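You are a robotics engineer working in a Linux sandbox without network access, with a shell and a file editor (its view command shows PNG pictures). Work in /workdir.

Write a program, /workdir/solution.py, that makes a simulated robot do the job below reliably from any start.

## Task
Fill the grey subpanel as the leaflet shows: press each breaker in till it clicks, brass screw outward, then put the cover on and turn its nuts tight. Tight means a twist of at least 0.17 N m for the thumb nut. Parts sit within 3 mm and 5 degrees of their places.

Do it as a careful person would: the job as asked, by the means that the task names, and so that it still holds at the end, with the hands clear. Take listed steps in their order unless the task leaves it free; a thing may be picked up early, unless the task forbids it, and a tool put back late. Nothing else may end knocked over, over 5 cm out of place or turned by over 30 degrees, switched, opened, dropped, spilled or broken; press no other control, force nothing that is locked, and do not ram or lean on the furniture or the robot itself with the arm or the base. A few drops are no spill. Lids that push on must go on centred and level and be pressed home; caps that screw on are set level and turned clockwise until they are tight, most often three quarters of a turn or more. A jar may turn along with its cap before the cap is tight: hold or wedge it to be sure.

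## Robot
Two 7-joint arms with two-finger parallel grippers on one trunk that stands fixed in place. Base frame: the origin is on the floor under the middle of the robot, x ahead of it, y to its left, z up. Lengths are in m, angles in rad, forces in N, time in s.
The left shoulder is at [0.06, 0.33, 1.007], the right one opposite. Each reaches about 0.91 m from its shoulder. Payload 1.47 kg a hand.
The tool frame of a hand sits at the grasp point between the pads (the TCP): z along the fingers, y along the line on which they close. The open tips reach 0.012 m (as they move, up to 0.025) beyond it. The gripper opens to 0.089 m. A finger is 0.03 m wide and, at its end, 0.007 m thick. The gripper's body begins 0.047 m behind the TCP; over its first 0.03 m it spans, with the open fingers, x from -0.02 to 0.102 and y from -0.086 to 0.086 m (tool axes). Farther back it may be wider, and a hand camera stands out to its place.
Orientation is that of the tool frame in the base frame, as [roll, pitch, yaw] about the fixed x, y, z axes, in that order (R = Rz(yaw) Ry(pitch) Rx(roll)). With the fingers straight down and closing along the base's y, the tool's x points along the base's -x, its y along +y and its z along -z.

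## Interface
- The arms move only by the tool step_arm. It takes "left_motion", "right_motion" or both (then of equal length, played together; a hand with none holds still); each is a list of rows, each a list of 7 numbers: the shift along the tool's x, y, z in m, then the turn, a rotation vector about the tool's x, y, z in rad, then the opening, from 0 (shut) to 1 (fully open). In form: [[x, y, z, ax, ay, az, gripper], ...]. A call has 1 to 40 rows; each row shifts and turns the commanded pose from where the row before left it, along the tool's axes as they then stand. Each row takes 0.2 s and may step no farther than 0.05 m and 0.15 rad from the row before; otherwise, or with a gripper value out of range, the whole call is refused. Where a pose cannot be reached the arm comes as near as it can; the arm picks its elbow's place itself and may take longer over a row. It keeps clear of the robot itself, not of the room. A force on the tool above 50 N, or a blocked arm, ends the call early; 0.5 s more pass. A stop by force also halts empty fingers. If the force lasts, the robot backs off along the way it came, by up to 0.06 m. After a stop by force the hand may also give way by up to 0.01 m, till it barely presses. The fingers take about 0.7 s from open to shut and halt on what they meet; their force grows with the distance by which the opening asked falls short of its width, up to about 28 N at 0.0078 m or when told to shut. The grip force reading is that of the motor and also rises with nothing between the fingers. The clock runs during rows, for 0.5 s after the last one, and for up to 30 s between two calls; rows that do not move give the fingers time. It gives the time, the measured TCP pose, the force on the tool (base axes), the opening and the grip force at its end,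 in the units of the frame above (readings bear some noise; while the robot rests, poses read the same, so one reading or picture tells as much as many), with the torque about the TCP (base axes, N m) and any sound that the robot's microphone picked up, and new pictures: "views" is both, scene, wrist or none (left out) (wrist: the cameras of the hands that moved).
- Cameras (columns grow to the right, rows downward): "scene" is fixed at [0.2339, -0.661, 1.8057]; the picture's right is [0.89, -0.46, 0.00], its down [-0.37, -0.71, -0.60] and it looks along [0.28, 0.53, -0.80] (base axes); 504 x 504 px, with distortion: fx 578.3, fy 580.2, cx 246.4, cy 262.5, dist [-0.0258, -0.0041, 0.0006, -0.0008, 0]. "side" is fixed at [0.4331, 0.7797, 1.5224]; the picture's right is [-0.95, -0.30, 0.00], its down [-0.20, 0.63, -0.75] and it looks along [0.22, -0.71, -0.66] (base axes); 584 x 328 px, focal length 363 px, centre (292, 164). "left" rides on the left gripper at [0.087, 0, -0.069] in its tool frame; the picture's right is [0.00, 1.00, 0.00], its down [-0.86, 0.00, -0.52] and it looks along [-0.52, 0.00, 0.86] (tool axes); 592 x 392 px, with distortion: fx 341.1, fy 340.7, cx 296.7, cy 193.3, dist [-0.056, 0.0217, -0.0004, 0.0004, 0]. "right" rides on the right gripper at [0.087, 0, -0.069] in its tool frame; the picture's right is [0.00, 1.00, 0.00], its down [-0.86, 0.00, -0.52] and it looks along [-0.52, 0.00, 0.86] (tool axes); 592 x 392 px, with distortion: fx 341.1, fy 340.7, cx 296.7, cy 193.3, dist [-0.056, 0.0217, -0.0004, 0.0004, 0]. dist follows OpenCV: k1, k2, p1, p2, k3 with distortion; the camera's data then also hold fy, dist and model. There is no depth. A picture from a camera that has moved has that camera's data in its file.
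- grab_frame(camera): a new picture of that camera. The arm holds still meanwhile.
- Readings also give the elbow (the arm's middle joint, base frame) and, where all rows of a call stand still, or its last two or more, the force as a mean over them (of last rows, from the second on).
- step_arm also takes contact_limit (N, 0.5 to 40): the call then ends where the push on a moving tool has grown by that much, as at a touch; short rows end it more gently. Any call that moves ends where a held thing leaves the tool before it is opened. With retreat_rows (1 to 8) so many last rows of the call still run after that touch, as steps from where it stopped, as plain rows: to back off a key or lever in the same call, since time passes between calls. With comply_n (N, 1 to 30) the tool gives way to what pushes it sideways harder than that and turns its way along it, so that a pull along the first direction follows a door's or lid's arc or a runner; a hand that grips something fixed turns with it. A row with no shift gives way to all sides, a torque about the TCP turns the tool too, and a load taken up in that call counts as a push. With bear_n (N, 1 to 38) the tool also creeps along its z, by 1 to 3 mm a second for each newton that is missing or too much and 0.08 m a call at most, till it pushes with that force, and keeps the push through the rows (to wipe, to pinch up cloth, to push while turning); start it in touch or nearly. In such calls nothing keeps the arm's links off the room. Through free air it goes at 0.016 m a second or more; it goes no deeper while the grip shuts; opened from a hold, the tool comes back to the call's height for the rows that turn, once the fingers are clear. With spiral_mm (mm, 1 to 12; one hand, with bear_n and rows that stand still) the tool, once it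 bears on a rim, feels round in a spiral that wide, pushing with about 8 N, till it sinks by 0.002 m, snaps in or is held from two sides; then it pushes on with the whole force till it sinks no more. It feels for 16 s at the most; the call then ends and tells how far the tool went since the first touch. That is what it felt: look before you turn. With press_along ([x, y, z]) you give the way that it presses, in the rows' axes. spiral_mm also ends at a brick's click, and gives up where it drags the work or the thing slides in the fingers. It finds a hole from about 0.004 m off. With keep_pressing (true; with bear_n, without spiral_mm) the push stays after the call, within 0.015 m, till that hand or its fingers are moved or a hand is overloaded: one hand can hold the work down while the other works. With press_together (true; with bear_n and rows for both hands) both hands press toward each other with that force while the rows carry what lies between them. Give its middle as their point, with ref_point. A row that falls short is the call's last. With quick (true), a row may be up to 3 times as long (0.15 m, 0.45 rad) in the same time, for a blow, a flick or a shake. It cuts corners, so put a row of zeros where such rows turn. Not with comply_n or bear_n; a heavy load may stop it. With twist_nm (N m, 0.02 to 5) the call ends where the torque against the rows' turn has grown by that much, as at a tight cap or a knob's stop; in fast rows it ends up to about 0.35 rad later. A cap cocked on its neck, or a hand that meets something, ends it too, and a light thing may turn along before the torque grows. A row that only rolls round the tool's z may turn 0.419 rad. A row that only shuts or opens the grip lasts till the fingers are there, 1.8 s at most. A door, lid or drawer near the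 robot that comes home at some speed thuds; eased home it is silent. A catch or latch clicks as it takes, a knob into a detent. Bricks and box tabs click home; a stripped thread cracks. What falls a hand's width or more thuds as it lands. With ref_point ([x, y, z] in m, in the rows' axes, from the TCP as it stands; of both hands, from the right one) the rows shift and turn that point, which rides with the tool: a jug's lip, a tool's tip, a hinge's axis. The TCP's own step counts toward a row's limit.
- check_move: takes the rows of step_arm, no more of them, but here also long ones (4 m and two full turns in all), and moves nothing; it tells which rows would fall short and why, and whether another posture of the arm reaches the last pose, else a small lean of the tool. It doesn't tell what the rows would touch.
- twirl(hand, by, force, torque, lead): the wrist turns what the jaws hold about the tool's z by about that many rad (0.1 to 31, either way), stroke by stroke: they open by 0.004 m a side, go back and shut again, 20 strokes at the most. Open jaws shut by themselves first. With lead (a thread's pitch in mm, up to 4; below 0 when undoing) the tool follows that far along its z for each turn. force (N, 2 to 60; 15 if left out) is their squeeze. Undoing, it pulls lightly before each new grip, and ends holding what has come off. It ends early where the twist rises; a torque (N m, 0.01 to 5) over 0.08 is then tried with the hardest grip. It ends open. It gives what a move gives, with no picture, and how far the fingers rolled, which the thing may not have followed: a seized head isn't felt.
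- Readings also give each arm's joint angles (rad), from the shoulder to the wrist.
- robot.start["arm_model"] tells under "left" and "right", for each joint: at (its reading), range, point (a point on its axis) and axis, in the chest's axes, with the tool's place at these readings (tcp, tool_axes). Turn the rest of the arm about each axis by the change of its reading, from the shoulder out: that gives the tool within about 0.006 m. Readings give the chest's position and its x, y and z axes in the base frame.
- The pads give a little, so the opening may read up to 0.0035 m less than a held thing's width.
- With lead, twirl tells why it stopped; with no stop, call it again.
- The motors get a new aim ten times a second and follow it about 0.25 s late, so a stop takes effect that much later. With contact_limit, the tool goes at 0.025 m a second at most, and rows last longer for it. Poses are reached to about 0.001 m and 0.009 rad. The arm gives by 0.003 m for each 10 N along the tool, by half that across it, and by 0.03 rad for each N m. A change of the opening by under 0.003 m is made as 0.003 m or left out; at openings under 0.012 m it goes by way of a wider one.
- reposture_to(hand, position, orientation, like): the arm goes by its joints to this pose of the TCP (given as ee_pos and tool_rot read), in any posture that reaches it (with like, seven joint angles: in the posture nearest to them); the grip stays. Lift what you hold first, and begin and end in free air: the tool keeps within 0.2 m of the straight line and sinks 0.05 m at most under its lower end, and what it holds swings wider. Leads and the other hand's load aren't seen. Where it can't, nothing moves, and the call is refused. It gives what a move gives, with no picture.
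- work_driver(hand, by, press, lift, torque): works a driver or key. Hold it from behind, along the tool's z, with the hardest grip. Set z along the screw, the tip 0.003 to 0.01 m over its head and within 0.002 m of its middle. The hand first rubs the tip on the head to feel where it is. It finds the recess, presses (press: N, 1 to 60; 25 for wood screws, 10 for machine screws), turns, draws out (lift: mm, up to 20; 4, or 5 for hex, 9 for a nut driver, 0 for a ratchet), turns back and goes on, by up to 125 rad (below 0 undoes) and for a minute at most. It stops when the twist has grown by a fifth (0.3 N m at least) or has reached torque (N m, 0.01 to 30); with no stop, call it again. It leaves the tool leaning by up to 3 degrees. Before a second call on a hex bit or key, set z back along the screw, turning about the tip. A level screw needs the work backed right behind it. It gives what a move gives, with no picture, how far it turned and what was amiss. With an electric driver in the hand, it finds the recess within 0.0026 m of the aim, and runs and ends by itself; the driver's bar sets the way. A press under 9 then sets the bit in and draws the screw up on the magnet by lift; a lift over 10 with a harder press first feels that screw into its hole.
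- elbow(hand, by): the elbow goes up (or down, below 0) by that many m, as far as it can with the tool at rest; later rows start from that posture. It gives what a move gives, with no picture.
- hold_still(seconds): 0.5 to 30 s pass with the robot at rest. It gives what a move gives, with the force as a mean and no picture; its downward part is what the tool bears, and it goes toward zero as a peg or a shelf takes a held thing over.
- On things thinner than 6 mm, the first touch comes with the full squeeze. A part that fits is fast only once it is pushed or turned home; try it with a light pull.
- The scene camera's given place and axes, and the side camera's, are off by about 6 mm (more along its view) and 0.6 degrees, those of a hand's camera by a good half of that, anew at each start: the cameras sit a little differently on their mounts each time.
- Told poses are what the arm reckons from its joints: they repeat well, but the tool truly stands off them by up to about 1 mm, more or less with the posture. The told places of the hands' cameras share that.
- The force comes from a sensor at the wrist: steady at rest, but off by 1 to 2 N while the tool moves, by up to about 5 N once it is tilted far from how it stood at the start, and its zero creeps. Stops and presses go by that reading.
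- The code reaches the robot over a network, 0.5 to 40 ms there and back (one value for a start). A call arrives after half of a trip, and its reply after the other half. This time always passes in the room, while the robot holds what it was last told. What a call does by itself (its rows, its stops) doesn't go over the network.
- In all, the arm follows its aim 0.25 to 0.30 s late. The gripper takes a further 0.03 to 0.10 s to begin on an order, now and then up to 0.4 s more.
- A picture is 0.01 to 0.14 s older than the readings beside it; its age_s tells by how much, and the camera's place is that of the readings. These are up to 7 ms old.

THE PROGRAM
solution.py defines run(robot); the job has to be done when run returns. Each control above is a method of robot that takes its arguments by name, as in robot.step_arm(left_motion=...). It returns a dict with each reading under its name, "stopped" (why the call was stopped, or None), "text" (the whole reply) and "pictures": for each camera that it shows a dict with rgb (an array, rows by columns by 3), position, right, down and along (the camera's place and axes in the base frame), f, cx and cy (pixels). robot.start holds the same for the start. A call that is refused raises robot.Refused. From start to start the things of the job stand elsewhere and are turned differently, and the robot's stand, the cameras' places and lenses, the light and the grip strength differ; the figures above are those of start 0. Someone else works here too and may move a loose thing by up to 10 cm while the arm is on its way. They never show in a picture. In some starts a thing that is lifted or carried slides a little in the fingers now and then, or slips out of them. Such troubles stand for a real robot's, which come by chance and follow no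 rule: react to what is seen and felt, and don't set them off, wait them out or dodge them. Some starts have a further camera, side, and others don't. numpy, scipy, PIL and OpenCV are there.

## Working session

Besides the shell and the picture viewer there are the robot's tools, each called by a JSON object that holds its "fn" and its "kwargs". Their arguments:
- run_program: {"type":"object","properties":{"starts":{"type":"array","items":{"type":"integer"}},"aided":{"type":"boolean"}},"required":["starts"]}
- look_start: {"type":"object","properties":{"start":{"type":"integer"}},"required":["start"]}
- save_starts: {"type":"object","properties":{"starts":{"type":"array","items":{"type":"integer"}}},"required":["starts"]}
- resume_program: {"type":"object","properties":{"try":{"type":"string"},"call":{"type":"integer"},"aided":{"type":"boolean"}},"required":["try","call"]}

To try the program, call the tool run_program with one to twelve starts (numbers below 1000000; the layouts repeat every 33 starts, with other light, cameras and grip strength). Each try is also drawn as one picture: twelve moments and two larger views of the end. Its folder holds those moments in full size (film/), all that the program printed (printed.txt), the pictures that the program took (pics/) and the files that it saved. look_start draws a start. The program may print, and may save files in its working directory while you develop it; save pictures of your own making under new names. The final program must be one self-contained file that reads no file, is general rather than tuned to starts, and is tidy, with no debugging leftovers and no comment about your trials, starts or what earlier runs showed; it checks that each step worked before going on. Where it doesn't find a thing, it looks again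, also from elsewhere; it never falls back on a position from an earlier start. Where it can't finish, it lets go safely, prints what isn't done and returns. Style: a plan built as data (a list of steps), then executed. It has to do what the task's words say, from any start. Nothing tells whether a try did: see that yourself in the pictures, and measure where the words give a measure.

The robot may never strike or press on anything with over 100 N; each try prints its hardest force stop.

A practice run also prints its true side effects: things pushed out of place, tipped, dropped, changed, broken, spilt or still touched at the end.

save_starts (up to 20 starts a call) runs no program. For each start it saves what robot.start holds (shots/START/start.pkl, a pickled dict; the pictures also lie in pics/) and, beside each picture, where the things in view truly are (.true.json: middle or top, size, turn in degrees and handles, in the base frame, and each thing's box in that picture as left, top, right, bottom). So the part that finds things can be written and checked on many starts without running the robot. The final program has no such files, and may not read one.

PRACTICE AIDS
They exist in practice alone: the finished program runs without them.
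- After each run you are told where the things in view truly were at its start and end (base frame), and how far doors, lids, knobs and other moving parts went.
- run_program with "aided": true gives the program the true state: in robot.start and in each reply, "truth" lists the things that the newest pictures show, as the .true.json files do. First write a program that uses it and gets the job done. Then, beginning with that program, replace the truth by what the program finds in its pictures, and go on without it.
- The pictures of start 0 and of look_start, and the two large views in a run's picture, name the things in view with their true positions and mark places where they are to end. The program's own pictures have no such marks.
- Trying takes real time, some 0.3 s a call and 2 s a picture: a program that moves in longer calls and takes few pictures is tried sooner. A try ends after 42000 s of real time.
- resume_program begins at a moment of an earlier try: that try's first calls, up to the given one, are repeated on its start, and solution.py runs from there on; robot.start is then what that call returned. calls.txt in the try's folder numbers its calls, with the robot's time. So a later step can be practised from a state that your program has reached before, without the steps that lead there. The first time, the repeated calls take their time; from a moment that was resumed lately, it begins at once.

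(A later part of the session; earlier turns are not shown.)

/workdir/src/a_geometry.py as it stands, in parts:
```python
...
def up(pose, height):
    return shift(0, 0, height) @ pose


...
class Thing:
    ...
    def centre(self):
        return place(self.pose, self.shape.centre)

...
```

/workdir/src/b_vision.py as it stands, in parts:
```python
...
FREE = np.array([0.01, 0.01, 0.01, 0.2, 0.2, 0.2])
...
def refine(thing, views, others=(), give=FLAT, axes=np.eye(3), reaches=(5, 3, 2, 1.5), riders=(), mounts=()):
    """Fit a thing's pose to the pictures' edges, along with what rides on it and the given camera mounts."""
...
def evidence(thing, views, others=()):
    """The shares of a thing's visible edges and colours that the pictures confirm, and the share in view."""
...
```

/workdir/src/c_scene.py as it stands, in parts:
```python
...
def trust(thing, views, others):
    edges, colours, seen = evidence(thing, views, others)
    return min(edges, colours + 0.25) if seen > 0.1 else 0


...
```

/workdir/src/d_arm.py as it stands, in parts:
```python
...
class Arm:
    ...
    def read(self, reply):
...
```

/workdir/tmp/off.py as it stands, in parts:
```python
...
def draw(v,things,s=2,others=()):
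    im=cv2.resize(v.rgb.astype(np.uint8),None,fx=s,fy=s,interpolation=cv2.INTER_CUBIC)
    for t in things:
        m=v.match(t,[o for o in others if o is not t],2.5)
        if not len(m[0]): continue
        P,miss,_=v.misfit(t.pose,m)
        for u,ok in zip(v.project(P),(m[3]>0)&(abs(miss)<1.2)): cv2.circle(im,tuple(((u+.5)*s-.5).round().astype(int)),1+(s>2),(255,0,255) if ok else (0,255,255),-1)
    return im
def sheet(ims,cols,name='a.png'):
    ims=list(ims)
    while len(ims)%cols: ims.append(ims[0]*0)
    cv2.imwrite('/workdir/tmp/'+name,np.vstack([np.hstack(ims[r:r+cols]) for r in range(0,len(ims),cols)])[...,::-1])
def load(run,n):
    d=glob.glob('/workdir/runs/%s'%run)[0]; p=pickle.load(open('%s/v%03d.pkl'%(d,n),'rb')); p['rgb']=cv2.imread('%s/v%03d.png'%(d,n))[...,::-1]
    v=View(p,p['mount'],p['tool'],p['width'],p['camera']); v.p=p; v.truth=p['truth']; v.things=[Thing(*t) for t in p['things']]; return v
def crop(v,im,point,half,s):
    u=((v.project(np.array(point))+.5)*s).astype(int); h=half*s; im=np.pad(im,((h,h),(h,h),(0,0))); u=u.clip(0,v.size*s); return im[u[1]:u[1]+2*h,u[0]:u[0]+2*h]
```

View /workdir/tmp/a.png

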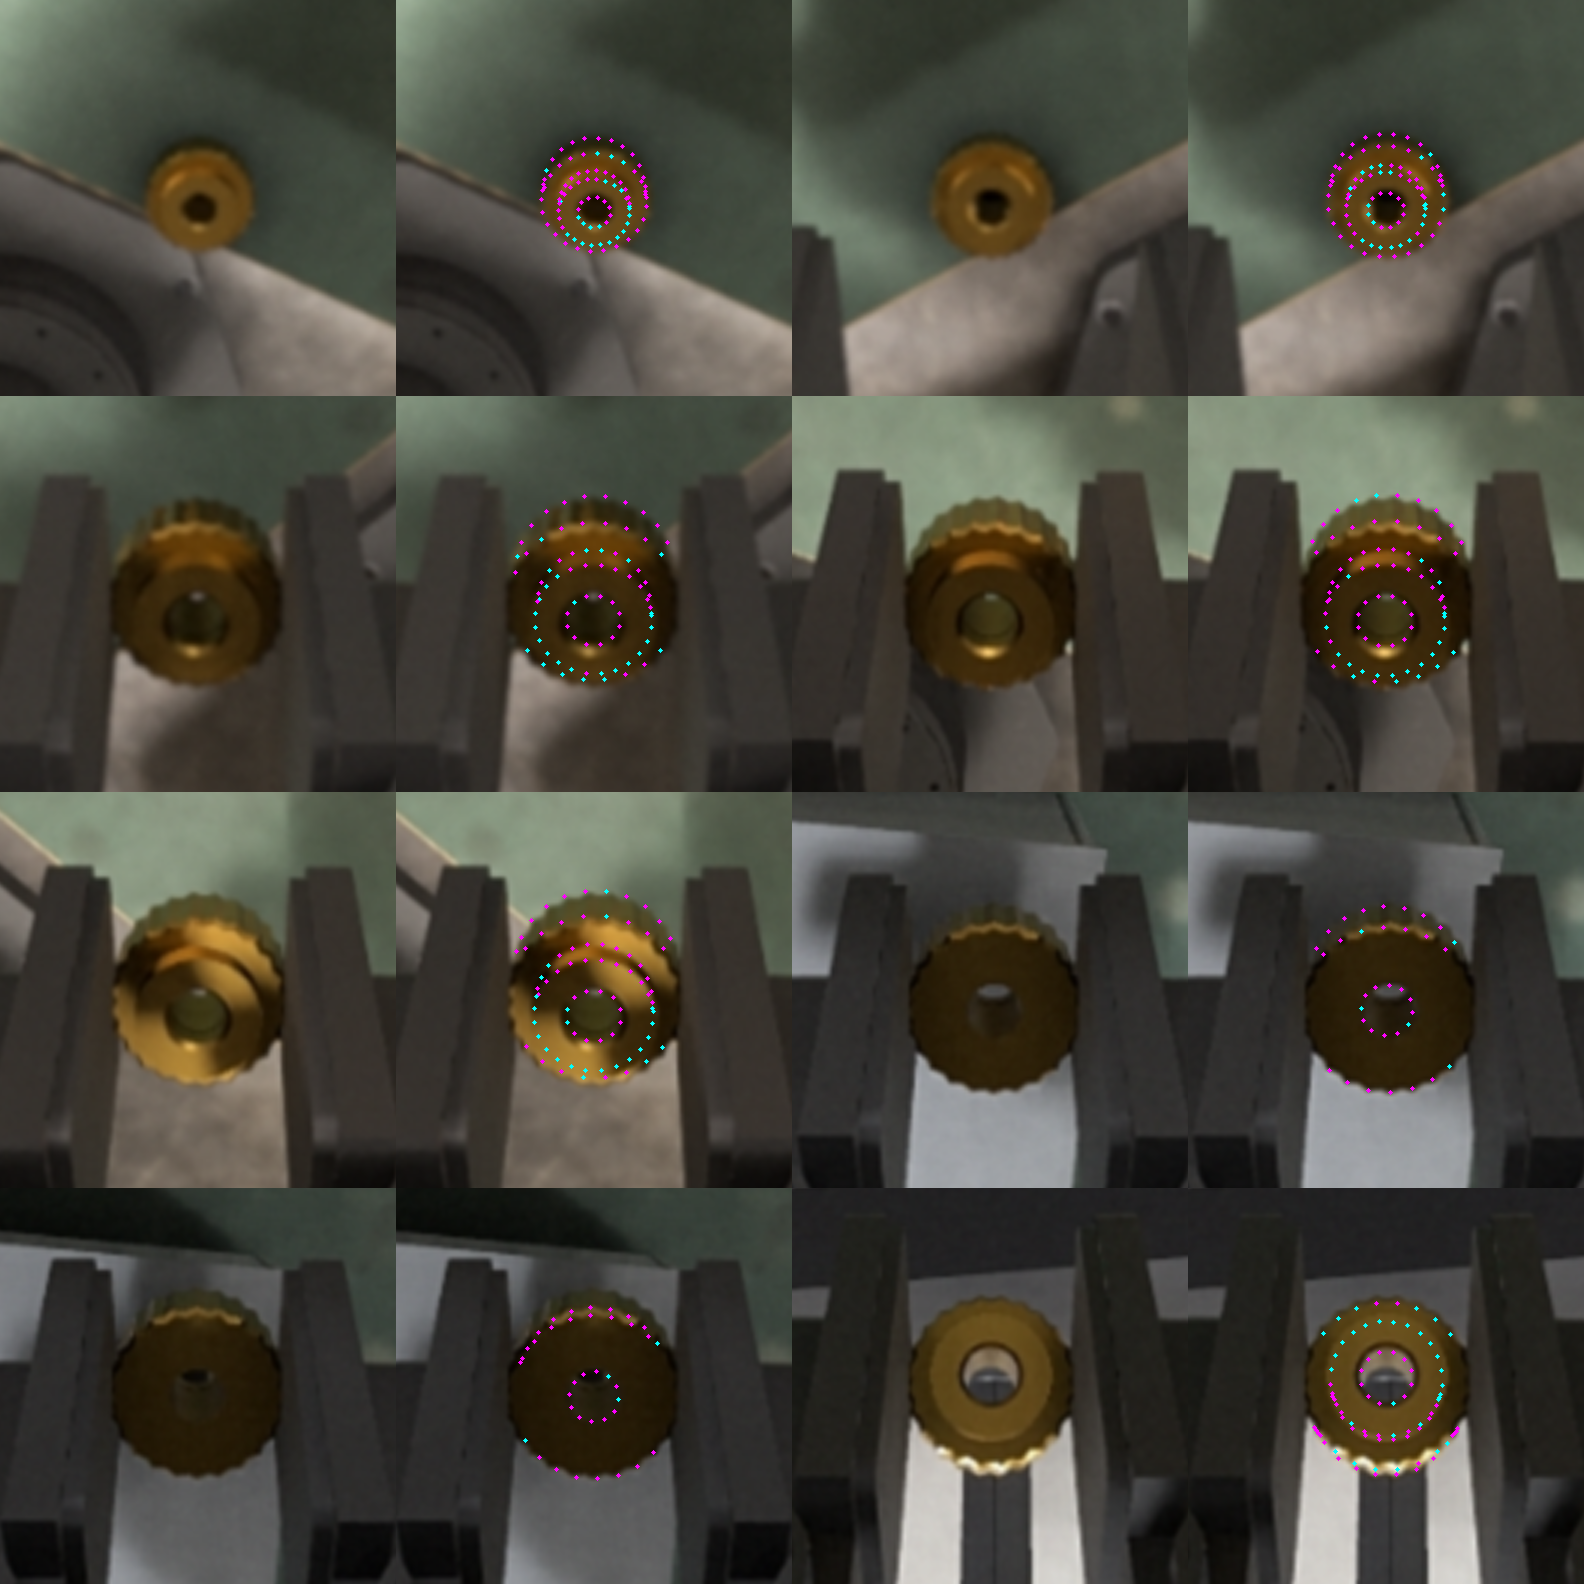

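```bash
cd /workdir && cat > tmp/v2.py <<'E'
exec(open('/workdir/tmp/off.py').read())
ims=[]
z=load('023_start206',51); mt=z.mount
t=[t for t in z.things if t.kind=='main'][0]; oth=[o for o in z.things if o is not t]
V=[load('023_start206',n) for n in (1,2,3,4)]
for v in V: v.mount=mt
t=refine(t,V,oth); print(evidence(t,V,oth),[trust(t,[v],oth) for v in V])
for v in V: ims+=[crop(v,draw(v,[t],2,oth),t.centre,100,2)]
z=load('023_start201',107); oth=[o for o in z.things if not(o.kind=='blue' and not o.fitted and abs(o.centre[1]+.11)<.01)]
z2=load('023_start201',194); t=min([t for t in z2.things if t.kind=='blue' and not t.fitted],key=lambda t:abs(t.centre[1]+.138)); t.pose=up(t.pose,-.005)
V=[load('023_start201',n) for n in (108,109,110,191,192,193,194,107)]
t=refine(t,V,oth,FREE); print(t.centre,t.pose,evidence(t,V[:3],oth),[np.round(evidence(t,[v],oth),2) for v in V])
for v in V: ims+=[crop(v,draw(v,[t],2,oth),t.centre,100,2)]
sheet(ims,4)
E
python tmp/v2.py
```

```text
(np.float64(0.8258575197889182), np.float64(0.917379007711039), 0.871264367816092) [np.float64(0.806930693069307), 0, np.float64(0.8054054054054054), np.float64(0.8586956521739131)]
[ 0.67 -0.14  0.78] [[-1.    0.04  0.    0.67]
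 [-0.04 -1.    0.   -0.14]
 [ 0.    0.    1.    0.74]
 [ 0.    0.    0.    1.  ]] (np.float64(0.8602620087336245), np.float64(0.7632122844098562), 1.2722222222222221) [array([0.88, 0.84, 0.45]), array([0.8 , 0.84, 0.34]), array([0.88, 0.63, 0.48]), array([0.96, 0.77, 0.47]), array([0.79, 0.76, 0.4 ]), array([0.85, 0.76, 0.4 ]), array([0.84, 0.79, 0.37]), array([0.94, 0.78, 0.44])]
```

View /workdir/tmp/a.png

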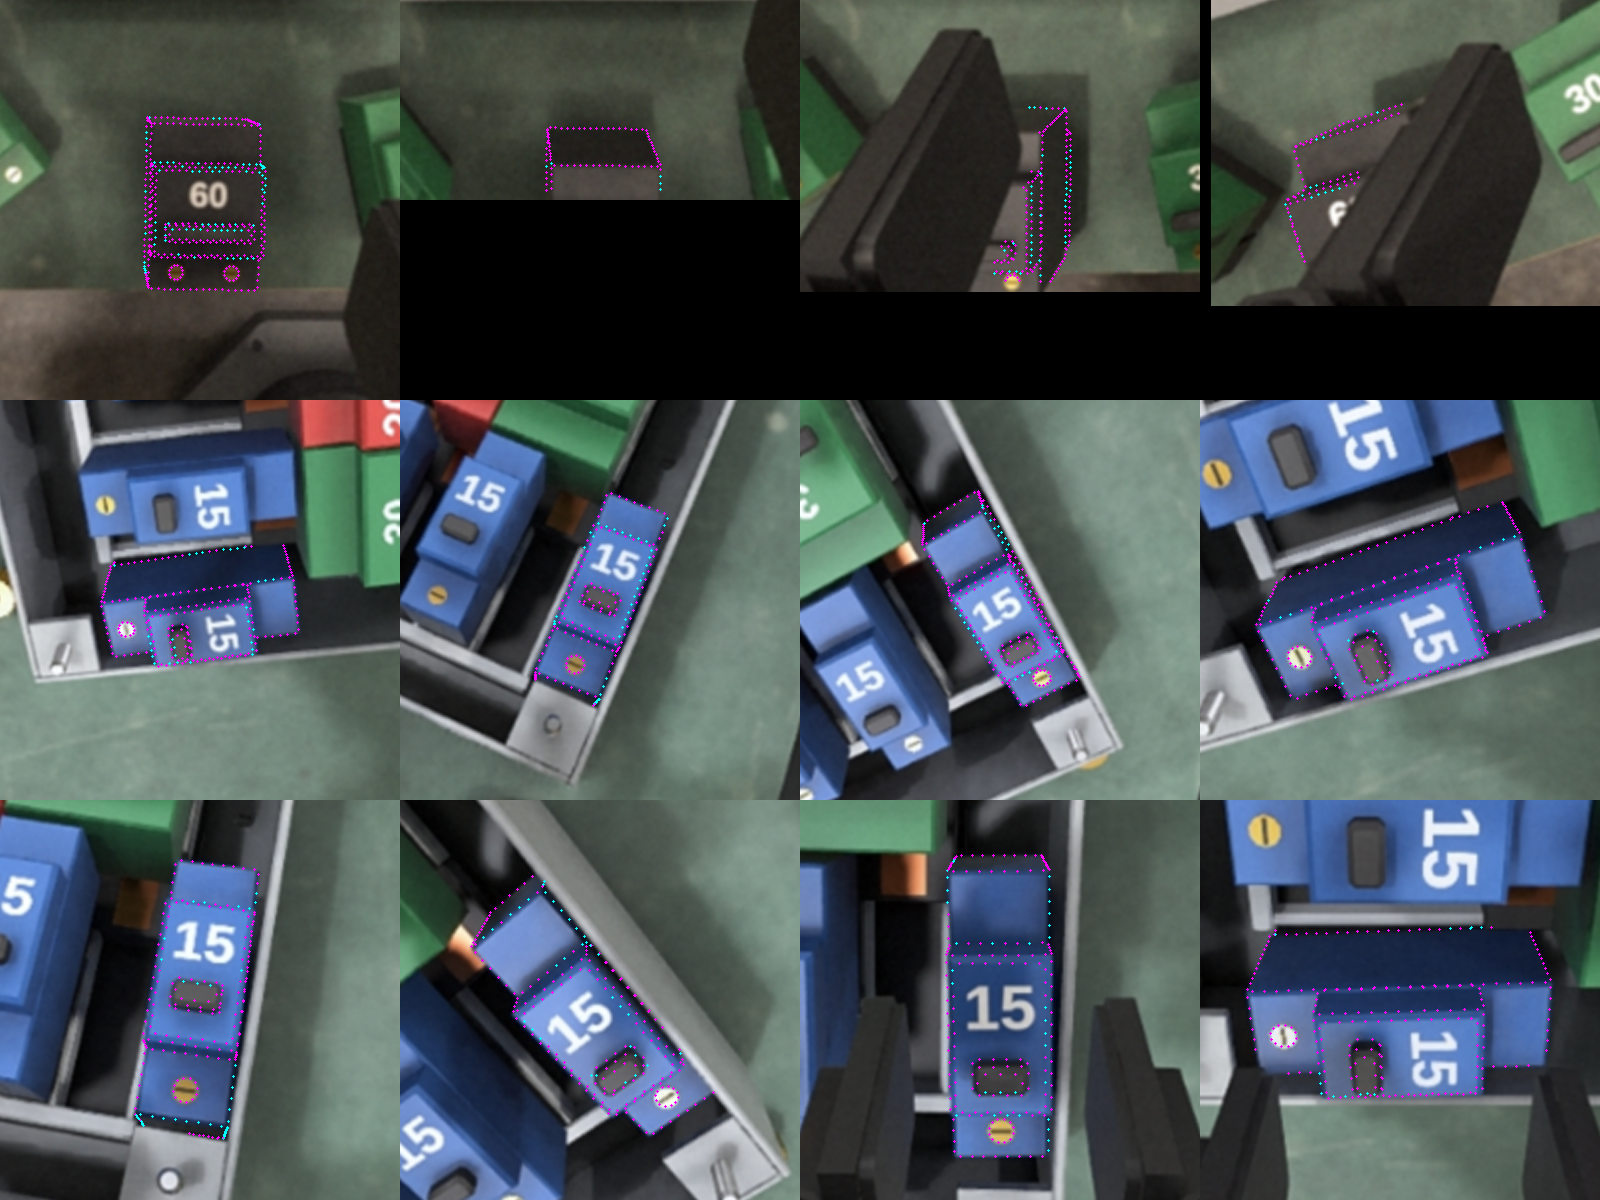

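```bash
cd /workdir && wc -l src/*.py && cat build.sh && cat src/a_geometry.py src/b_vision.py
```

```text
  373 src/a_geometry.py
  297 src/b_vision.py
  215 src/c_scene.py
  246 src/d_arm.py
  237 src/e_planner.py
  419 src/f_job.py
 1787 total
#!/bin/bash
# usage: build.sh [dev files...]
cd /workdir; cat src/[a-z]_*.py "$@" > solution.py; python -m py_compile solution.py
"""Fill the subpanel as its leaflet shows, put the cover on and turn the thumb nuts tight.

Every thing is a few convex solids. The hand cameras are calibrated on the panel, things are found and
followed by fitting their edges to the pictures, and grasps are chosen by reach and clearance. The job is
the list PLAN; each step is carried out, checked and, if need be, put right before the next one begins.
"""
import copy
import itertools
from collections import Counter
from dataclasses import dataclass
from functools import cache, cached_property

import cv2
import numpy as np
from numpy.linalg import inv, norm
from scipy.spatial import ConvexHull, Delaunay
from scipy.spatial.transform import Rotation

MM = 0.001
X, Y, Z = np.eye(3)


# ---------------------------------------------------------------- poses (4 x 4, metres and degrees)

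def shift(*xyz):
    pose = np.eye(4)
    pose[:3, 3] = np.ravel(xyz)
    return pose


def spin(axis, degrees=1.0):
    pose = np.eye(4)
    pose[:3, :3] = Rotation.from_rotvec(np.radians(degrees) * np.asarray(axis)).as_matrix()
    return pose


def up(pose, height):
    return shift(0, 0, height) @ pose


def place(pose, points):
    """Points of a frame as seen from outside; a stack of poses gives a stack of them."""
    if pose.ndim > 2:
        return points @ pose[:, :3, :3].transpose(0, 2, 1) + pose[:, None, :3, 3]
    return np.asarray(points) @ pose[:3, :3].T + pose[:3, 3]


def nudge(pose, step, pivot):
    """Shift a pose by step[:3] and turn it about the pivot by step[3:] (radians)."""
    return shift(pivot + step[:3]) @ spin(np.degrees(step[3:])) @ shift(-pivot) @ pose


def offset(pose, goal, point=(0, 0, 0)):
    """The shift of a point and the turn (radians) that take a pose to the goal."""
    turn = Rotation.from_matrix(goal[:3, :3] @ pose[:3, :3].T).as_rotvec()
    return np.r_[place(goal, point) - place(pose, point), turn]


def close(pose, goal, distance, degrees, point=(0, 0, 0)):
    miss = offset(pose, goal, point)
    return norm(miss[:3]) < distance and norm(miss[3:]) < np.radians(degrees)


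def upward(tools):
    """The steepest direction between the pads of a tool pose, scaled to rise by one."""
    way = Z - tools[..., 2:3, 1] * tools[..., :3, 1]
    return way / way[..., 2:]


def drawn_back(tool, height):
    return shift(upward(tool) * height) @ tool


def tilt(poses):
    """The angle between the z axis and straight up."""
    return np.degrees(np.arccos(np.clip(poses[..., 2, 2], -1, 1)))


def grid(*axes):
    return np.array(list(itertools.product(*map(np.atleast_1d, axes))), float)


# ---------------------------------------------------------------- shapes (given in millimetres)

# Colour of a surface: mean and spread of log(red / green), log(blue / green) and log(brightness).
TINTS = {
    "red": ((0.82, -0.13, 4.5), (0.27, 0.16, 1.5)),
    "blue": ((-0.30, 0.36, 4.5), (0.17, 0.17, 1.5)),
    "green": ((-0.43, -0.39, 4.4), (0.16, 0.16, 1.5)),
    "white": ((0.04, -0.09, 5.35), (0.10, 0.13, 0.65)),
    "black": ((0.05, -0.07, 3.9), (0.09, 0.13, 0.6)),
    "grey": ((0.02, -0.05, 5.1), (0.09, 0.13, 0.6)),
    "brass": ((0.20, -0.75, 4.5), (0.17, 0.30, 1.3)),
    "copper": ((0.55, -0.50, 4.8), (0.17, 0.25, 1.0)),
    "orange": ((0.70, -0.65, 4.8), (0.25, 0.30, 1.2)),
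}
GAZES = Rotation.random(300, random_state=1).apply(Z)


def box(xs, ys, zs, bevel=0):
    """A box whose top edges may be bevelled."""
    if not bevel:
        return grid(xs, ys, zs)
    inset = np.array([bevel, -bevel])
    return np.vstack([grid(xs, ys, (zs[0], zs[1] - bevel)), grid(xs + inset, ys + inset, zs[1])])


def ring(x, y, radius, zs, sides=12):
    angles = np.arange(sides) * 2 * np.pi / sides
    return np.array([(x + radius * np.cos(a), y + radius * np.sin(a), z) for a in angles for z in np.atleast_1d(zs)])


def both(half):
    return np.array([-half, half])


class Shape:
    """Convex solids and flat marks on them, with sample points on their edges and probes of their colours."""

    def __init__(self, solids, marks=(), probes=(), step=3, round_=False):
        self.round = round_
        hulls = [ConvexHull(solid * MM) for solid in solids]
        faces = [np.unique(hull.equations.round(6), axis=0) for hull in hulls]
        self.planes = np.array([np.resize(f, (max(map(len, faces)), 4)) for f in faces])
        self.solids = [solid * MM for solid in solids]
        self.corners = np.vstack(self.solids)
        self.centre = (self.corners.min(0) + self.corners.max(0)) / 2
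        self.radius = norm(self.corners - self.centre, axis=1).max()

        lines = []
        for hull in hulls:
            for i, k in itertools.product(range(len(hull.simplices)), range(3)):
                j = hull.neighbors[i, k]
                normals = hull.equations[[i, j], :3]
                if j > i and normals[0] @ normals[1] < 0.995:
                    lines.append((*hull.points[np.delete(hull.simplices[i], k)], normals))
        for mark in marks:
            outline = mark[ConvexHull(mark[:, :2]).vertices] * MM
            lines += [(a, b, np.array([Z, -Z])) for a, b in zip(outline, np.roll(outline, 1, 0))]
        samples = []
        for a, b, normals in lines:
            length = norm(b - a)
            if length > 4 * MM or abs(b - a)[2] < 1e-6:
                count = max(1, round(length / (step * MM)))
                samples += [(a + (b - a) * (k + 0.5) / count, (b - a) / length, normals) for k in range(count)]
        points, tangents, normals = map(np.array, zip(*samples))
        seam = (normals[..., 2].max(1) > 0.99) & (self.depth(points + 0.3 * MM * (normals.sum(1) - 2 * Z)) > 0)
        real = (self.depth(points) < 0.1 * MM) & ~(seam & (np.abs(normals[..., 2]).min(1) < 0.01))
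        self.points, self.tangents, self.normals = points[real], tangents[real], normals[real]
        self.sharp = np.einsum("ij,ij->i", self.normals[:, 0], self.normals[:, 1]) < 0.8
        self.probes = np.vstack([np.zeros((0, 3))] + [p for _, p in probes]) * MM
        self.tints = np.array([list(TINTS).index(name) for name, p in probes for _ in p], int)

    def depth(self, points):
        """How deep each point lies in the shape; below zero outside."""
        return -(np.tensordot(points, self.planes[..., :3], (-1, -1)) + self.planes[..., 3]).max(-1).min(-1)

    def hides(self, points, eye):
        start = np.tensordot(points, self.planes[..., :3], (-1, -1)) + self.planes[..., 3] + 0.1 * MM
        slope = self.planes[..., :3] @ eye + self.planes[..., 3] + 0.1 * MM - start
        cut = -start / np.where(np.abs(slope) < 1e-12, 1e-12, slope)
        enter = np.where(slope < 0, cut, 0).max(-1).clip(min=0)
        leave = np.where(slope >= 0, cut, 1).min(-1).clip(max=1)
        return (enter < leave).any(-1)

    def shows(self, eye, which=slice(None)):
        """Which edge samples make an edge for an eye in the shape's own frame."""
        points = self.points[which]
        facing = np.einsum("ijk,ik->ij", self.normals[which], eye - points) > 0
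        return np.where(self.sharp[which], facing.any(1), facing[:, 0] != facing[:, 1]) & ~self.hides(points, eye)

    @cached_property
    def sketch(self):
        """A few edge samples and the probes, and which of them show along each of the GAZES."""
        eyes = self.centre + 0.25 * GAZES
        some = np.random.default_rng(0).permutation(len(self.points))[:int(120 + 1000 * self.radius)]
        shown = np.array([np.r_[self.shows(eye, some), ~self.hides(self.probes, eye)] for eye in eyes])
        points = np.vstack([self.points[some], self.probes]) - self.centre
        return points.astype(np.float32), self.tangents[some].astype(np.float32), shown


PITCH = 25.4
NOSE_TOP = 64.2
RIM = 62.5
PANEL_HALF = np.array([0.110, 0.135])
STUD_TOP = 76.7
STUDS = grid(both(95), both(120), 0)
COVER_THICK = 3
LABEL = grid((-97, -75), both(55.1), COVER_THICK)
NUT_TOP = 15


def breaker_shape(tint, poles):
    """Origin under the middle, x toward the brass screw."""
    half = poles * PITCH / 2 - 0.25
    middles = (np.arange(poles) - (poles - 1) / 2) * PITCH
    across = both(half - 6)
    solids = [np.vstack([box((-22, 38), y + both(10.6), (2.4, 15)), grid((-19.6, 35.6), y + both(8.2), 0)])
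              for y in middles]
    solids += [box(both(38), both(half), (15, 50.8)),
               box(both(20), both(half - 0.25), (50.8, NOSE_TOP), 1.5),
               box((4.5, 11.5), both(half - 6.05), (65.3, 70.8), 1.3)]
    probes = [(tint, grid((-33, -25), across, 51)), (tint, grid((-17, 1, 16), across, NOSE_TOP)),
              (tint, grid((-30, -10, 10, 30), both(half), (22, 44))), (tint, grid(both(10), both(half), 57)),
              (tint, grid(both(38), across, (20, 46))), (tint, grid(-30, across, 15)),
              (tint, grid(-30 + both(2), middles, 51)),
              ("black", grid(8, across * (0.2 + 0.3 * poles), 70.8)), ("black", grid(8, both(half - 6.05), 67.5)),
              ("black", grid((-14, 8, 30), both(half - 1.85), 7)), ("black", grid((-14, 8, 30), across, 0)),
              ("brass", grid(30 + both(2), middles, 52))]
    return Shape(solids, [ring(30, y, 3.4, 52, 12) for y in middles], probes)


def panel_shape():
    """Origin under the middle, the cable gland on the +y wall."""
    slots = (np.arange(8) - 3.5) * PITCH
    solids = [box(both(110), both(135), (0, 10)), box(both(15.1), both(102.9), (0, 22.6))]
    for side in (-1, 1):
        xs = side * np.array([15, 79])
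        for y in (np.arange(9) - 4) * PITCH:
            solids.append(np.vstack([grid(xs, y + both(1.76), (0, 18.5)), grid(xs, y, 22.6)]))
        solids += [box(side * np.array([78, 84.1]), both(103.9), (0, 21)),
                   box(side * np.array([107, 110]), both(135), (0, RIM)),
                   box(both(109.7), side * np.array([132, 135]), (0, RIM))]
    for x, y, _ in STUDS:
        solids += [box(np.sign(x) * np.array([83, 109]), np.sign(y) * np.array([108, 134]), (RIM - 3, RIM)),
                   ring(x, y, 3, (RIM, STUD_TOP))]
    solids.append(ring(0, 35, 16, (135, 156))[:, [0, 2, 1]])
    probes = [("copper", grid(both(8), slots, 22.6)), ("black", grid(0, slots[1:] - PITCH / 2, 22.6)),
              ("orange", grid((-5, 0, 5), (144, 147, 150, 153), 51)), ("grey", grid(both(87), both(112), RIM))]
    return Shape(solids, [grid(both(15.1), y + both(6.4), 22.6) for y in slots], probes, step=6)


def cover_shape():
    """Origin under the middle of the plate, the yellow label at -x."""
    plate = (0, COVER_THICK)
    solids = [box(both(18.3), both(135), plate), box(both(6), both(42), (15.4, 27), 1.5)]
    for side in (-1, 1):
        solids += [box(side * np.array([60.3, 110]), both(135), plate),
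                   box(both(110), side * np.array([102.2, 135]), plate),
                   box(both(5), side * np.array([30, 40]), (COVER_THICK, 16))]
    marks = [ring(x, y, 4.1, COVER_THICK) for x, y, _ in STUDS] + [LABEL]
    probes = [("grey", grid((-103, -68, -13, 13, 68, 103), (-110, -70, 70, 110), COVER_THICK)),
              ("grey", grid((70, 85, 100), (-40, 0, 40), COVER_THICK)), ("black", grid(0, (-30, -10, 10, 30), 27)),
              ("brass", grid((-94, -78), np.linspace(-50, 50, 6), COVER_THICK))]
    return Shape(solids, marks, probes, step=5)


def nut_shape():
    """Origin under the middle; a knurled wheel on a collar."""
    probes = [("brass", ring(0, 0, 8, (5, NUT_TOP), 6)), ("brass", ring(0, 0, 10.5, 10, 6)),
              ("brass", ring(0, 0, 5.2, 0, 3)), ("brass", ring(0, 0, 7, 2.5, 6))]
    solids = [ring(0, 0, 10.55, (5, NUT_TOP), 24), ring(0, 0, 7, (0, 5), 24)]
    return Shape(solids, [ring(0, 0, 3.3, z) for z in (0, NUT_TOP)], probes, round_=True)


def pads_shape():
    """The finger tips, fully open, in the tool's frame."""
    return Shape([box((-14.3, 15.7), side * np.array([44.4, 51.4]), (-18, 11)) for side in (-1, 1)], step=1.5)


POLES = {"main": 2, "double": 2, "red": 1, "blue": 1, "white": 1}
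SHAPES = {kind: breaker_shape({"main": "black", "double": "green"}.get(kind, kind), poles)
          for kind, poles in POLES.items()}
SHAPES.update(panel=panel_shape(), cover=cover_shape(), nut=nut_shape(), pads=pads_shape())
UPRIGHT = np.eye(4)
TOPPLED = {kind: [spin(X, 90), spin(X, -90), spin(Y, 90), spin(Y, -90), spin(Y, 195)] for kind in POLES}
TOPPLED.update(nut=[spin(X, 55), spin(X, 90), spin(X, 180)], cover=[])


@dataclass(eq=False)
class Thing:
    kind: str
    pose: np.ndarray
    fitted: bool = False
    held: bool = False

    @property
    def shape(self):
        return SHAPES[self.kind]

    @property
    def centre(self):
        return place(self.pose, self.shape.centre)

    @property
    def points(self):
        return place(self.pose, self.shape.points)

    def depth(self, points):
        return self.shape.depth(place(inv(self.pose), points))


class Terrain:
    """The height of the bench and of what stands on it, on a millimetre grid, once all is moved by tipping."""
    CORNER, CELLS = np.array([0.25, -0.75]), np.array([800, 1500])

    def __init__(self, level, things, tipping=UPRIGHT):
        self.level = level
        x, y = (corner + np.arange(count, dtype=np.float32) * MM for corner, count in zip(self.CORNER, self.CELLS))
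        a, b, c, d = inv(tipping)[2]
        self.tops = {0: np.float32(np.add.outer(level - d - a * x, -b * y) / c)}
        for thing in things:
            pose = tipping @ thing.pose
            for solid, planes in zip(thing.shape.solids, thing.shape.planes):
                cells = np.array(self.cells(place(pose, solid)))
                patch = tuple(slice(low, high + 1) for low, high in zip(cells.min(1), cells.max(1)))
                x, y = np.mgrid[patch][..., None] * MM + self.CORNER[:, None, None, None]
                a, b, c, d = (planes @ inv(pose)).T
                c = np.where(np.abs(c) < 1e-9, 1e-9, c)
                z = -(a * x + b * y + d) / c
                top, bottom = z[..., c > 0].min(-1), z[..., c < 0].max(-1)
                self.tops[0][patch] = np.maximum(self.tops[0][patch], np.where(top >= bottom, top, 0))

    def cells(self, points):
        return tuple(((points[..., k] - self.CORNER[k]) / MM + 0.5).astype(int).clip(0, self.CELLS[k] - 1)
                     for k in range(2))

    def height(self, points, berth):
        """The greatest height within so many millimetres of each point."""
        if berth not in self.tops:
            disc = cv2.getStructuringElement(cv2.MORPH_ELLIPSE, (2 * berth + 1,) * 2)
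            self.tops[berth] = cv2.dilate(self.tops[0], disc)
        return self.tops[berth][self.cells(points)]

    def bare(self, points, berth):
        return self.height(points, berth) < self.level + MM

    def room(self, tools, openings):
< truncated lines 340-410 >
...iddle[0]], [0, self.focal[1], self.middle[1]], [0, 0, 1]])
        rgb = np.asarray(picture["rgb"], np.float32)
        self.size = np.array(rgb.shape[1::-1])
        maps = cv2.initUndistortRectifyMap(lens, np.array(picture.get("dist", np.zeros(5)), float), None, lens,
                                           tuple(self.size), cv2.CV_32FC1)
        rgb = cv2.remap(rgb, *maps, cv2.INTER_CUBIC, borderMode=cv2.BORDER_REPLICATE)
        self.rgb = cv2.GaussianBlur(rgb.clip(0, 255), (0, 0), 0.6)
        self.fingers = [place(tool, grid(*ranges)) for ranges in finger_boxes(width)]

    @property
    def pose(self):
        return self.told @ self.mount

    @property
    def eye(self):
        return self.pose[:3, 3]

    def project(self, points):
        local = place(inv(self.pose), points)
        return local[..., :2] / local[..., 2:].clip(min=0.01) * self.focal + self.middle

    def pixels(self, uv):
        u, v = np.moveaxis((uv + 0.5).clip(0, self.size - 1).astype(int), -1, 0)
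        return v, u

    @cached_property
    def clear(self):
        """The pixels that show neither the fingers nor the picture's border."""
        mask = np.zeros(self.rgb.shape[:2], np.uint8)
        mask[1:-1, 1:-1] = 1
        for corners in self.fingers:
            cv2.fillConvexPoly(mask, cv2.convexHull(self.project(corners).astype(np.int32)), 0)
        return cv2.erode(mask, np.ones((7, 7))) > 0

    @cached_property
    def tints(self):
        """For each tint, how well each pixel agrees with it (0 to 1); polished brass may also glare."""
        red, green, blue = np.moveaxis(np.log(self.rgb + 8), -1, 0)
        colour = np.dstack([red - green, blue - green, np.log(self.rgb.mean(-1) + 8)])
        agree = {name: np.exp(-(((colour - np.float32(mean)) / np.float32(spread)) ** 2).sum(-1) ** 2 / 8)
                 for name, (mean, spread) in TINTS.items()}
        agree["brass"] = np.maximum(agree["brass"], 0.8 * (self.rgb[..., :2].min(-1) > 235))
        return np.array(list(agree.values()), np.float16)

    @cached_property
    def gaps(self):
        """For each direction, how many pixels away the nearest edge of that direction is."""
        level = cv2.GaussianBlur(100 * np.log(self.rgb + 30), (0, 0), 0.8)
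        dx, dy = (cv2.Sobel(level, cv2.CV_32F, *order) for order in ((1, 0), (0, 1)))
        edges = cv2.Canny(dx.astype(np.int16), dy.astype(np.int16), 12, 24, L2gradient=True) > 0
        along = np.arctan2(2 * (dx * dy).sum(-1), (dx ** 2 - dy ** 2).sum(-1)) / 2 + np.pi / 2
        apart = (along * BINS / np.pi - np.arange(BINS)[:, None, None] + BINS / 2) % BINS - BINS / 2
        return np.array([cv2.distanceTransform(np.uint8(~edges | (np.abs(a) > 0.8)), cv2.DIST_L2, 3).clip(max=99)
                         for a in apart], np.float16)

    def sees(self, points, others=()):
        seen = self.clear[self.pixels(self.project(points))]
        rays = points - self.eye
        for other in others:
            middle = other.centre - self.eye
            along = (rays @ middle / (rays ** 2).sum(1)).clip(0, 1)
            near = seen & (norm(rays * along[:, None] - middle, axis=1) < other.shape.radius)
            if near.any():
                back = inv(other.pose)
                seen[near] = ~other.shape.hides(place(back, points[near]), place(back, self.eye))
        return seen

    def match(self, thing, others, reach):
        """Look across each visible edge sample of a thing for the picture's edge.

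        Gives the samples (in the thing's frame), their normals in the picture, the found edges' places
        along those normals, and a weight that is zero where nothing was found.
        """
        shape = thing.shape
        which = np.flatnonzero(shape.shows(place(inv(thing.pose), self.eye)))
        which = which[self.sees(place(thing.pose, shape.points[which]), [o for o in others if o is not thing])]
        points = shape.points[which]
        if not len(which):
            return points, np.zeros((0, 2)), np.zeros(0), np.zeros(0)
        uv = self.project(place(thing.pose, points))
        along = self.project(place(thing.pose, points + 1e-4 * shape.tangents[which])) - uv
        along /= norm(along, axis=1, keepdims=True) + 1e-12
        normal = along[:, ::-1] * [1, -1]
        steps = np.arange(-reach - 1, reach + 1.01, 0.5)
        profile = 0
        for aside in (-1.5, 0, 1.5):
            at = np.float32((uv + aside * along)[:, None] + normal[:, None] * steps[:, None])
            profile += cv2.remap(self.rgb, at[..., 0], at[..., 1], cv2.INTER_CUBIC, borderMode=cv2.BORDER_REPLICATE)
        slope = norm(profile[:, 2:] - profile[:, :-2], axis=2) / 3
        before, here, after, steps = slope[:, :-2], slope[:, 1:-1], slope[:, 2:], steps[2:-2]
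        contrast = here / (profile[:, 2:-2].mean(2) / 3 + 60) * ((here >= after) & (here > before))
        best = np.arange(len(uv)), (np.sqrt(contrast) * np.exp(-(steps / reach) ** 2)).argmax(1)
        bend = np.minimum(before[best] - 2 * here[best] + after[best], -1e-6)
        found = steps[best[1]] + (0.25 * (before[best] - after[best]) / bend).clip(-0.25, 0.25)
        weight = np.where(contrast[best] > 0.025, (contrast[best] / 0.12).clip(max=1), 0)
        return points, normal, (normal * uv).sum(1) + found, weight

    def misfit(self, pose, match):
        """The matched points, their misses in pixels, and how those grow as the points shift."""
        points, normal, found, _ = match
        points = place(pose, points)
        local = place(inv(self.pose), points)
        across = normal * self.focal / local[:, 2:]
        slope = np.c_[across, -(across * local[:, :2]).sum(1) / local[:, 2]] @ self.pose[:3, :3].T
        return points, (self.project(points) * normal).sum(1) - found, slope


def refine(thing, views, others=(), give=FLAT, axes=np.eye(3), reaches=(5, 3, 2, 1.5), riders=(), mounts=()):
    """Fit a thing's pose to the pictures' edges, along with what rides on it and the given camera mounts."""
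    stiffness = np.diag(np.r_[give, np.tile([0.005] * 3 + [0.006] * 3, len(mounts))] ** -2.0)
    frame = np.kron(np.eye(2), axes)
    stiffness[:6, :6] = frame @ stiffness[:6, :6] @ frame.T
    first, group = thing.pose, [thing, *riders]
    for reach in reaches:
        matches = [(part, view, view.match(part, others, reach)) for part in group for view in views]
        for _ in range(3):
            moved = [offset(first, thing.pose, thing.shape.centre)] + [offset(np.eye(4), m) for m in mounts]
            normal, pull, pivot = stiffness.copy(), stiffness @ np.concatenate(moved), thing.centre
            for part, view, match in matches:
                points, miss, slope = view.misfit(part.pose, match)
                rows = np.c_[slope, np.cross(points - pivot, slope)]
                for mount in mounts:
                    own = np.c_[slope @ view.pose[:3, :3], np.cross(points - view.eye, slope) @ view.pose[:3, :3]]
                    rows = np.c_[rows, -own * (mount is view.mount)]
                weight = match[3] / (1 + (miss / max(0.4, reach / 3)) ** 2)
                normal += rows.T @ (weight[:, None] * rows)
                pull += rows.T @ (weight * miss)
            steps = -np.linalg.solve(normal, pull).reshape(-1, 6)
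            for part in group:
                part.pose = nudge(part.pose, steps[0], pivot)
            for mount, step in zip(mounts, steps[1:]):
                mount[:] = mount @ nudge(np.eye(4), step, np.zeros(3))
    return thing


def off_centre(view):
    """How far to the side of the told TCP a picture shows the middle between the open pads."""
    whole = copy.copy(view)
    whole.clear = np.ones_like(view.clear)
    pads = refine(Thing("pads", view.tool), [whole], (), SIDEWAYS, view.tool[:3, :3], (8, 6, 4, 3, 2))
    return (inv(view.tool) @ pads.pose)[1, 3]


def evidence(thing, views, others=()):
    """The shares of a thing's visible edges and colours that the pictures confirm, and the share in view."""
    edges, colours = [], []
    probes = place(thing.pose, thing.shape.probes)
    for view in views:
        match = view.match(thing, others, 2.5)
        edges.append((match[3] > 0) & (np.abs(view.misfit(thing.pose, match)[1]) < 1.2))
        seen = view.sees(probes, [thing, *others])
        colours.append(view.tints[(thing.shape.tints[seen], *view.pixels(view.project(probes[seen])))])
    edges, colours = np.concatenate(edges), np.concatenate(colours).astype(float)
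    return edges.sum() / max(len(edges), 1), colours.sum() / max(len(colours), 1), len(edges) / len(thing.shape.points)


def fit_score(thing, views, others):
    """How much of the pictures a thing's pose explains; for choosing among poses of one thing."""
    total = 0
    probes = place(thing.pose, thing.shape.probes)
    for view in views:
        match = view.match(thing, others, 2.5)
        total += ((match[3] > 0) / (1 + view.misfit(thing.pose, match)[1] ** 2) - 0.45).sum()
        seen = view.sees(probes, [thing, *others])
        total += 4 * (view.tints[(thing.shape.tints[seen], *view.pixels(view.project(probes[seen])))] - 0.5).sum()
    return total


def rate(shape, turns, centres, views, slack):
    """Score many poses of a shape at once by the edges and colours that they would explain."""
    if len(turns) > 2000:
        parts = np.array_split(np.arange(len(turns)), len(turns) // 2000 + 1)
        return np.concatenate([rate(shape, turns[k], centres[k], views, slack) for k in parts])
    points, tangents, shown = shape.sketch
    count = len(tangents)
    total = np.zeros(len(turns))
    for view in views:
        near = np.flatnonzero((np.abs(view.project(centres) - view.middle) < 0.6 * view.size).all(1))
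        axes = np.float32(turns[near].transpose(0, 2, 1) @ view.pose[:3, :3])
        origin = np.float32(place(inv(view.pose), centres[near]))
        local = points @ axes + origin[:, None]
        depth = local[..., 2:].clip(min=0.02)
        ray = local[..., :2] / depth
        v, u = view.pixels(ray * np.float32(view.focal) + np.float32(view.middle))
        seen = shown[(np.einsum("hij,hj->hi", axes, -origin) @ GAZES.T).argmax(1)] & view.clear[v, u]
        along = tangents @ axes
        along = along[..., :2] - ray[:, :count] * along[..., 2:]
        bins = np.rint(np.arctan2(along[..., 1], along[..., 0]) * (BINS / np.pi)).astype(int) % BINS
        gap = view.gaps[bins, v[:, :count], u[:, :count]] * depth[:, :count, 0] / np.float32(view.focal[0] * slack)
        total[near] += (seen[:, :count] * (1 / (1 + gap ** 2) - 0.45)).sum(1)
        total[near] += 2 * (seen[:, count:] * (view.tints[shape.tints, v[:, count:], u[:, count:]] - 0.5)).sum(1)
    return total


def search(kind, turns, centres, views, give=FLAT, axes=np.eye(3), keep=30):
    """The most promising poses of a kind near the given ones, best first."""
    shape, chance = SHAPES[kind], np.random.default_rng(0)
    scale = max(1, shape.radius / 0.1)
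    order = np.argsort(-rate(shape, turns, centres, views, 4 * MM * scale))[:3000]
    chosen = []
    while len(order) and len(chosen) < keep:
        chosen.append(order[0])
        alike = np.einsum("hij,ij,j->h", turns[order], turns[order[0]], 3 * Z if shape.round else np.ones(3)) > 2.8
        order = order[~alike | (norm(centres[order] - centres[order[0]], axis=1) > 0.012 * scale)]
    if not chosen:
        return []
    turns, centres = turns[chosen], centres[chosen]
    for size in np.geomspace(4 * MM * scale, 0.7 * MM, 9):
        spread = np.repeat([size, size / shape.radius], 3) * (give >= 0.01)
        steps = chance.normal(size=(len(turns), 50, 6)) * spread * (np.arange(50) > 0)[:, None]
        steps = steps @ np.kron(np.eye(2), axes.T)
        turned = Rotation.from_rotvec(steps[..., 3:].reshape(-1, 3)).as_matrix() @ turns.repeat(50, 0)
        shifted = (centres[:, None] + steps[..., :3]).reshape(-1, 3)
        scores = rate(shape, turned, shifted, views, size + 0.7 * MM).reshape(-1, 50)
        best = scores.argmax(1) + 50 * np.arange(len(turns))
        turns, centres, scores = turned[best], shifted[best], scores.max(1)
    found = []
    for k in np.argsort(-scores)[:(scores > 0).sum()]:
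        pose = shift(centres[k])
        pose[:3, :3] = turns[k]
        found.append(Thing(kind, pose @ shift(-shape.centre)))
    return found


def best_of(guesses, views, others, give, axes=np.eye(3)):
    """Refine the guesses and give the best. Edges leave its tilt in doubt, so nearby tilts are tried too."""
    def choose(things):
        return max((refine(Thing(t.kind, t.pose), views, others, give, axes) for t in things),
                   key=lambda thing: fit_score(thing, views, others))

    best = choose(guesses)
    top = best.points[best.points[:, 2] > best.centre[2]].mean(0)
    steps = [np.r_[0, 0, 0, axes[:, k] * angle] for k in range(2) if give[3 + k] >= 0.01 for angle in both(0.055)]
    return choose([best, *(Thing(best.kind, nudge(best.pose, step, top)) for step in steps)]) if steps else best


def fit_near(thing, views, others, give, axes=np.eye(3)):
    found = search(thing.kind, *around(thing, give, axes), views, give, axes, keep=6)
    return best_of([thing, *found], views, others, give, axes)


def colour_votes(kind, centres, views):
    """For each centre, by how much the pictures show the kind's main colour all round it."""
    shape, votes = SHAPES[kind], np.zeros(len(centres))
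    tint = np.bincount(shape.tints).argmax()
    for view in views if len(centres) else ():
        at = view.pixels(view.project(centres))
        size = 1 + int(0.3 * shape.radius * view.focal[0] / np.median(norm(centres - view.eye, axis=1)))
        near = cv2.dilate(cv2.blur(np.float32(view.tints[tint]), (size, size)), np.ones((7, 7)))
        votes += view.clear[at] * (near[at] - 0.3)
    return votes


def lying(kind, attitudes, spots, views):
    """Turns and centres of a kind that rests on these points, in these attitudes and any heading."""
    shape, turns, centres = SHAPES[kind], [NOWHERE[0]], [NOWHERE[1]]
    for attitude in attitudes:
        there = spots - Z * place(attitude, shape.corners - shape.centre)[:, 2].min()
        there = there[colour_votes(kind, there, views) > 0] if shape.radius < 0.1 else there
        step = 360 if shape.round and abs(attitude[2, 2]) > 0.9 else 15 if shape.radius < 0.1 else 10
        for angle in range(0, 360, step):
            turns.append(np.broadcast_to((spin(Z, angle) @ attitude)[:3, :3], (len(there), 3, 3)))
            centres.append(there)
    return np.concatenate(turns), np.concatenate(centres)


def around(thing, give, axes=np.eye(3), count=1500):
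    """Turns and centres scattered about a thing's pose, beginning with that pose."""
    spread = give * (give >= 0.01) * np.linspace(0, 1, count)[:, None]
    steps = np.random.default_rng(0).normal(size=(count, 6)) * spread
    steps = steps @ np.kron(np.eye(2), axes.T)
    return Rotation.from_rotvec(steps[:, 3:]).as_matrix() @ thing.pose[:3, :3], thing.centre + steps[:, :3]
```

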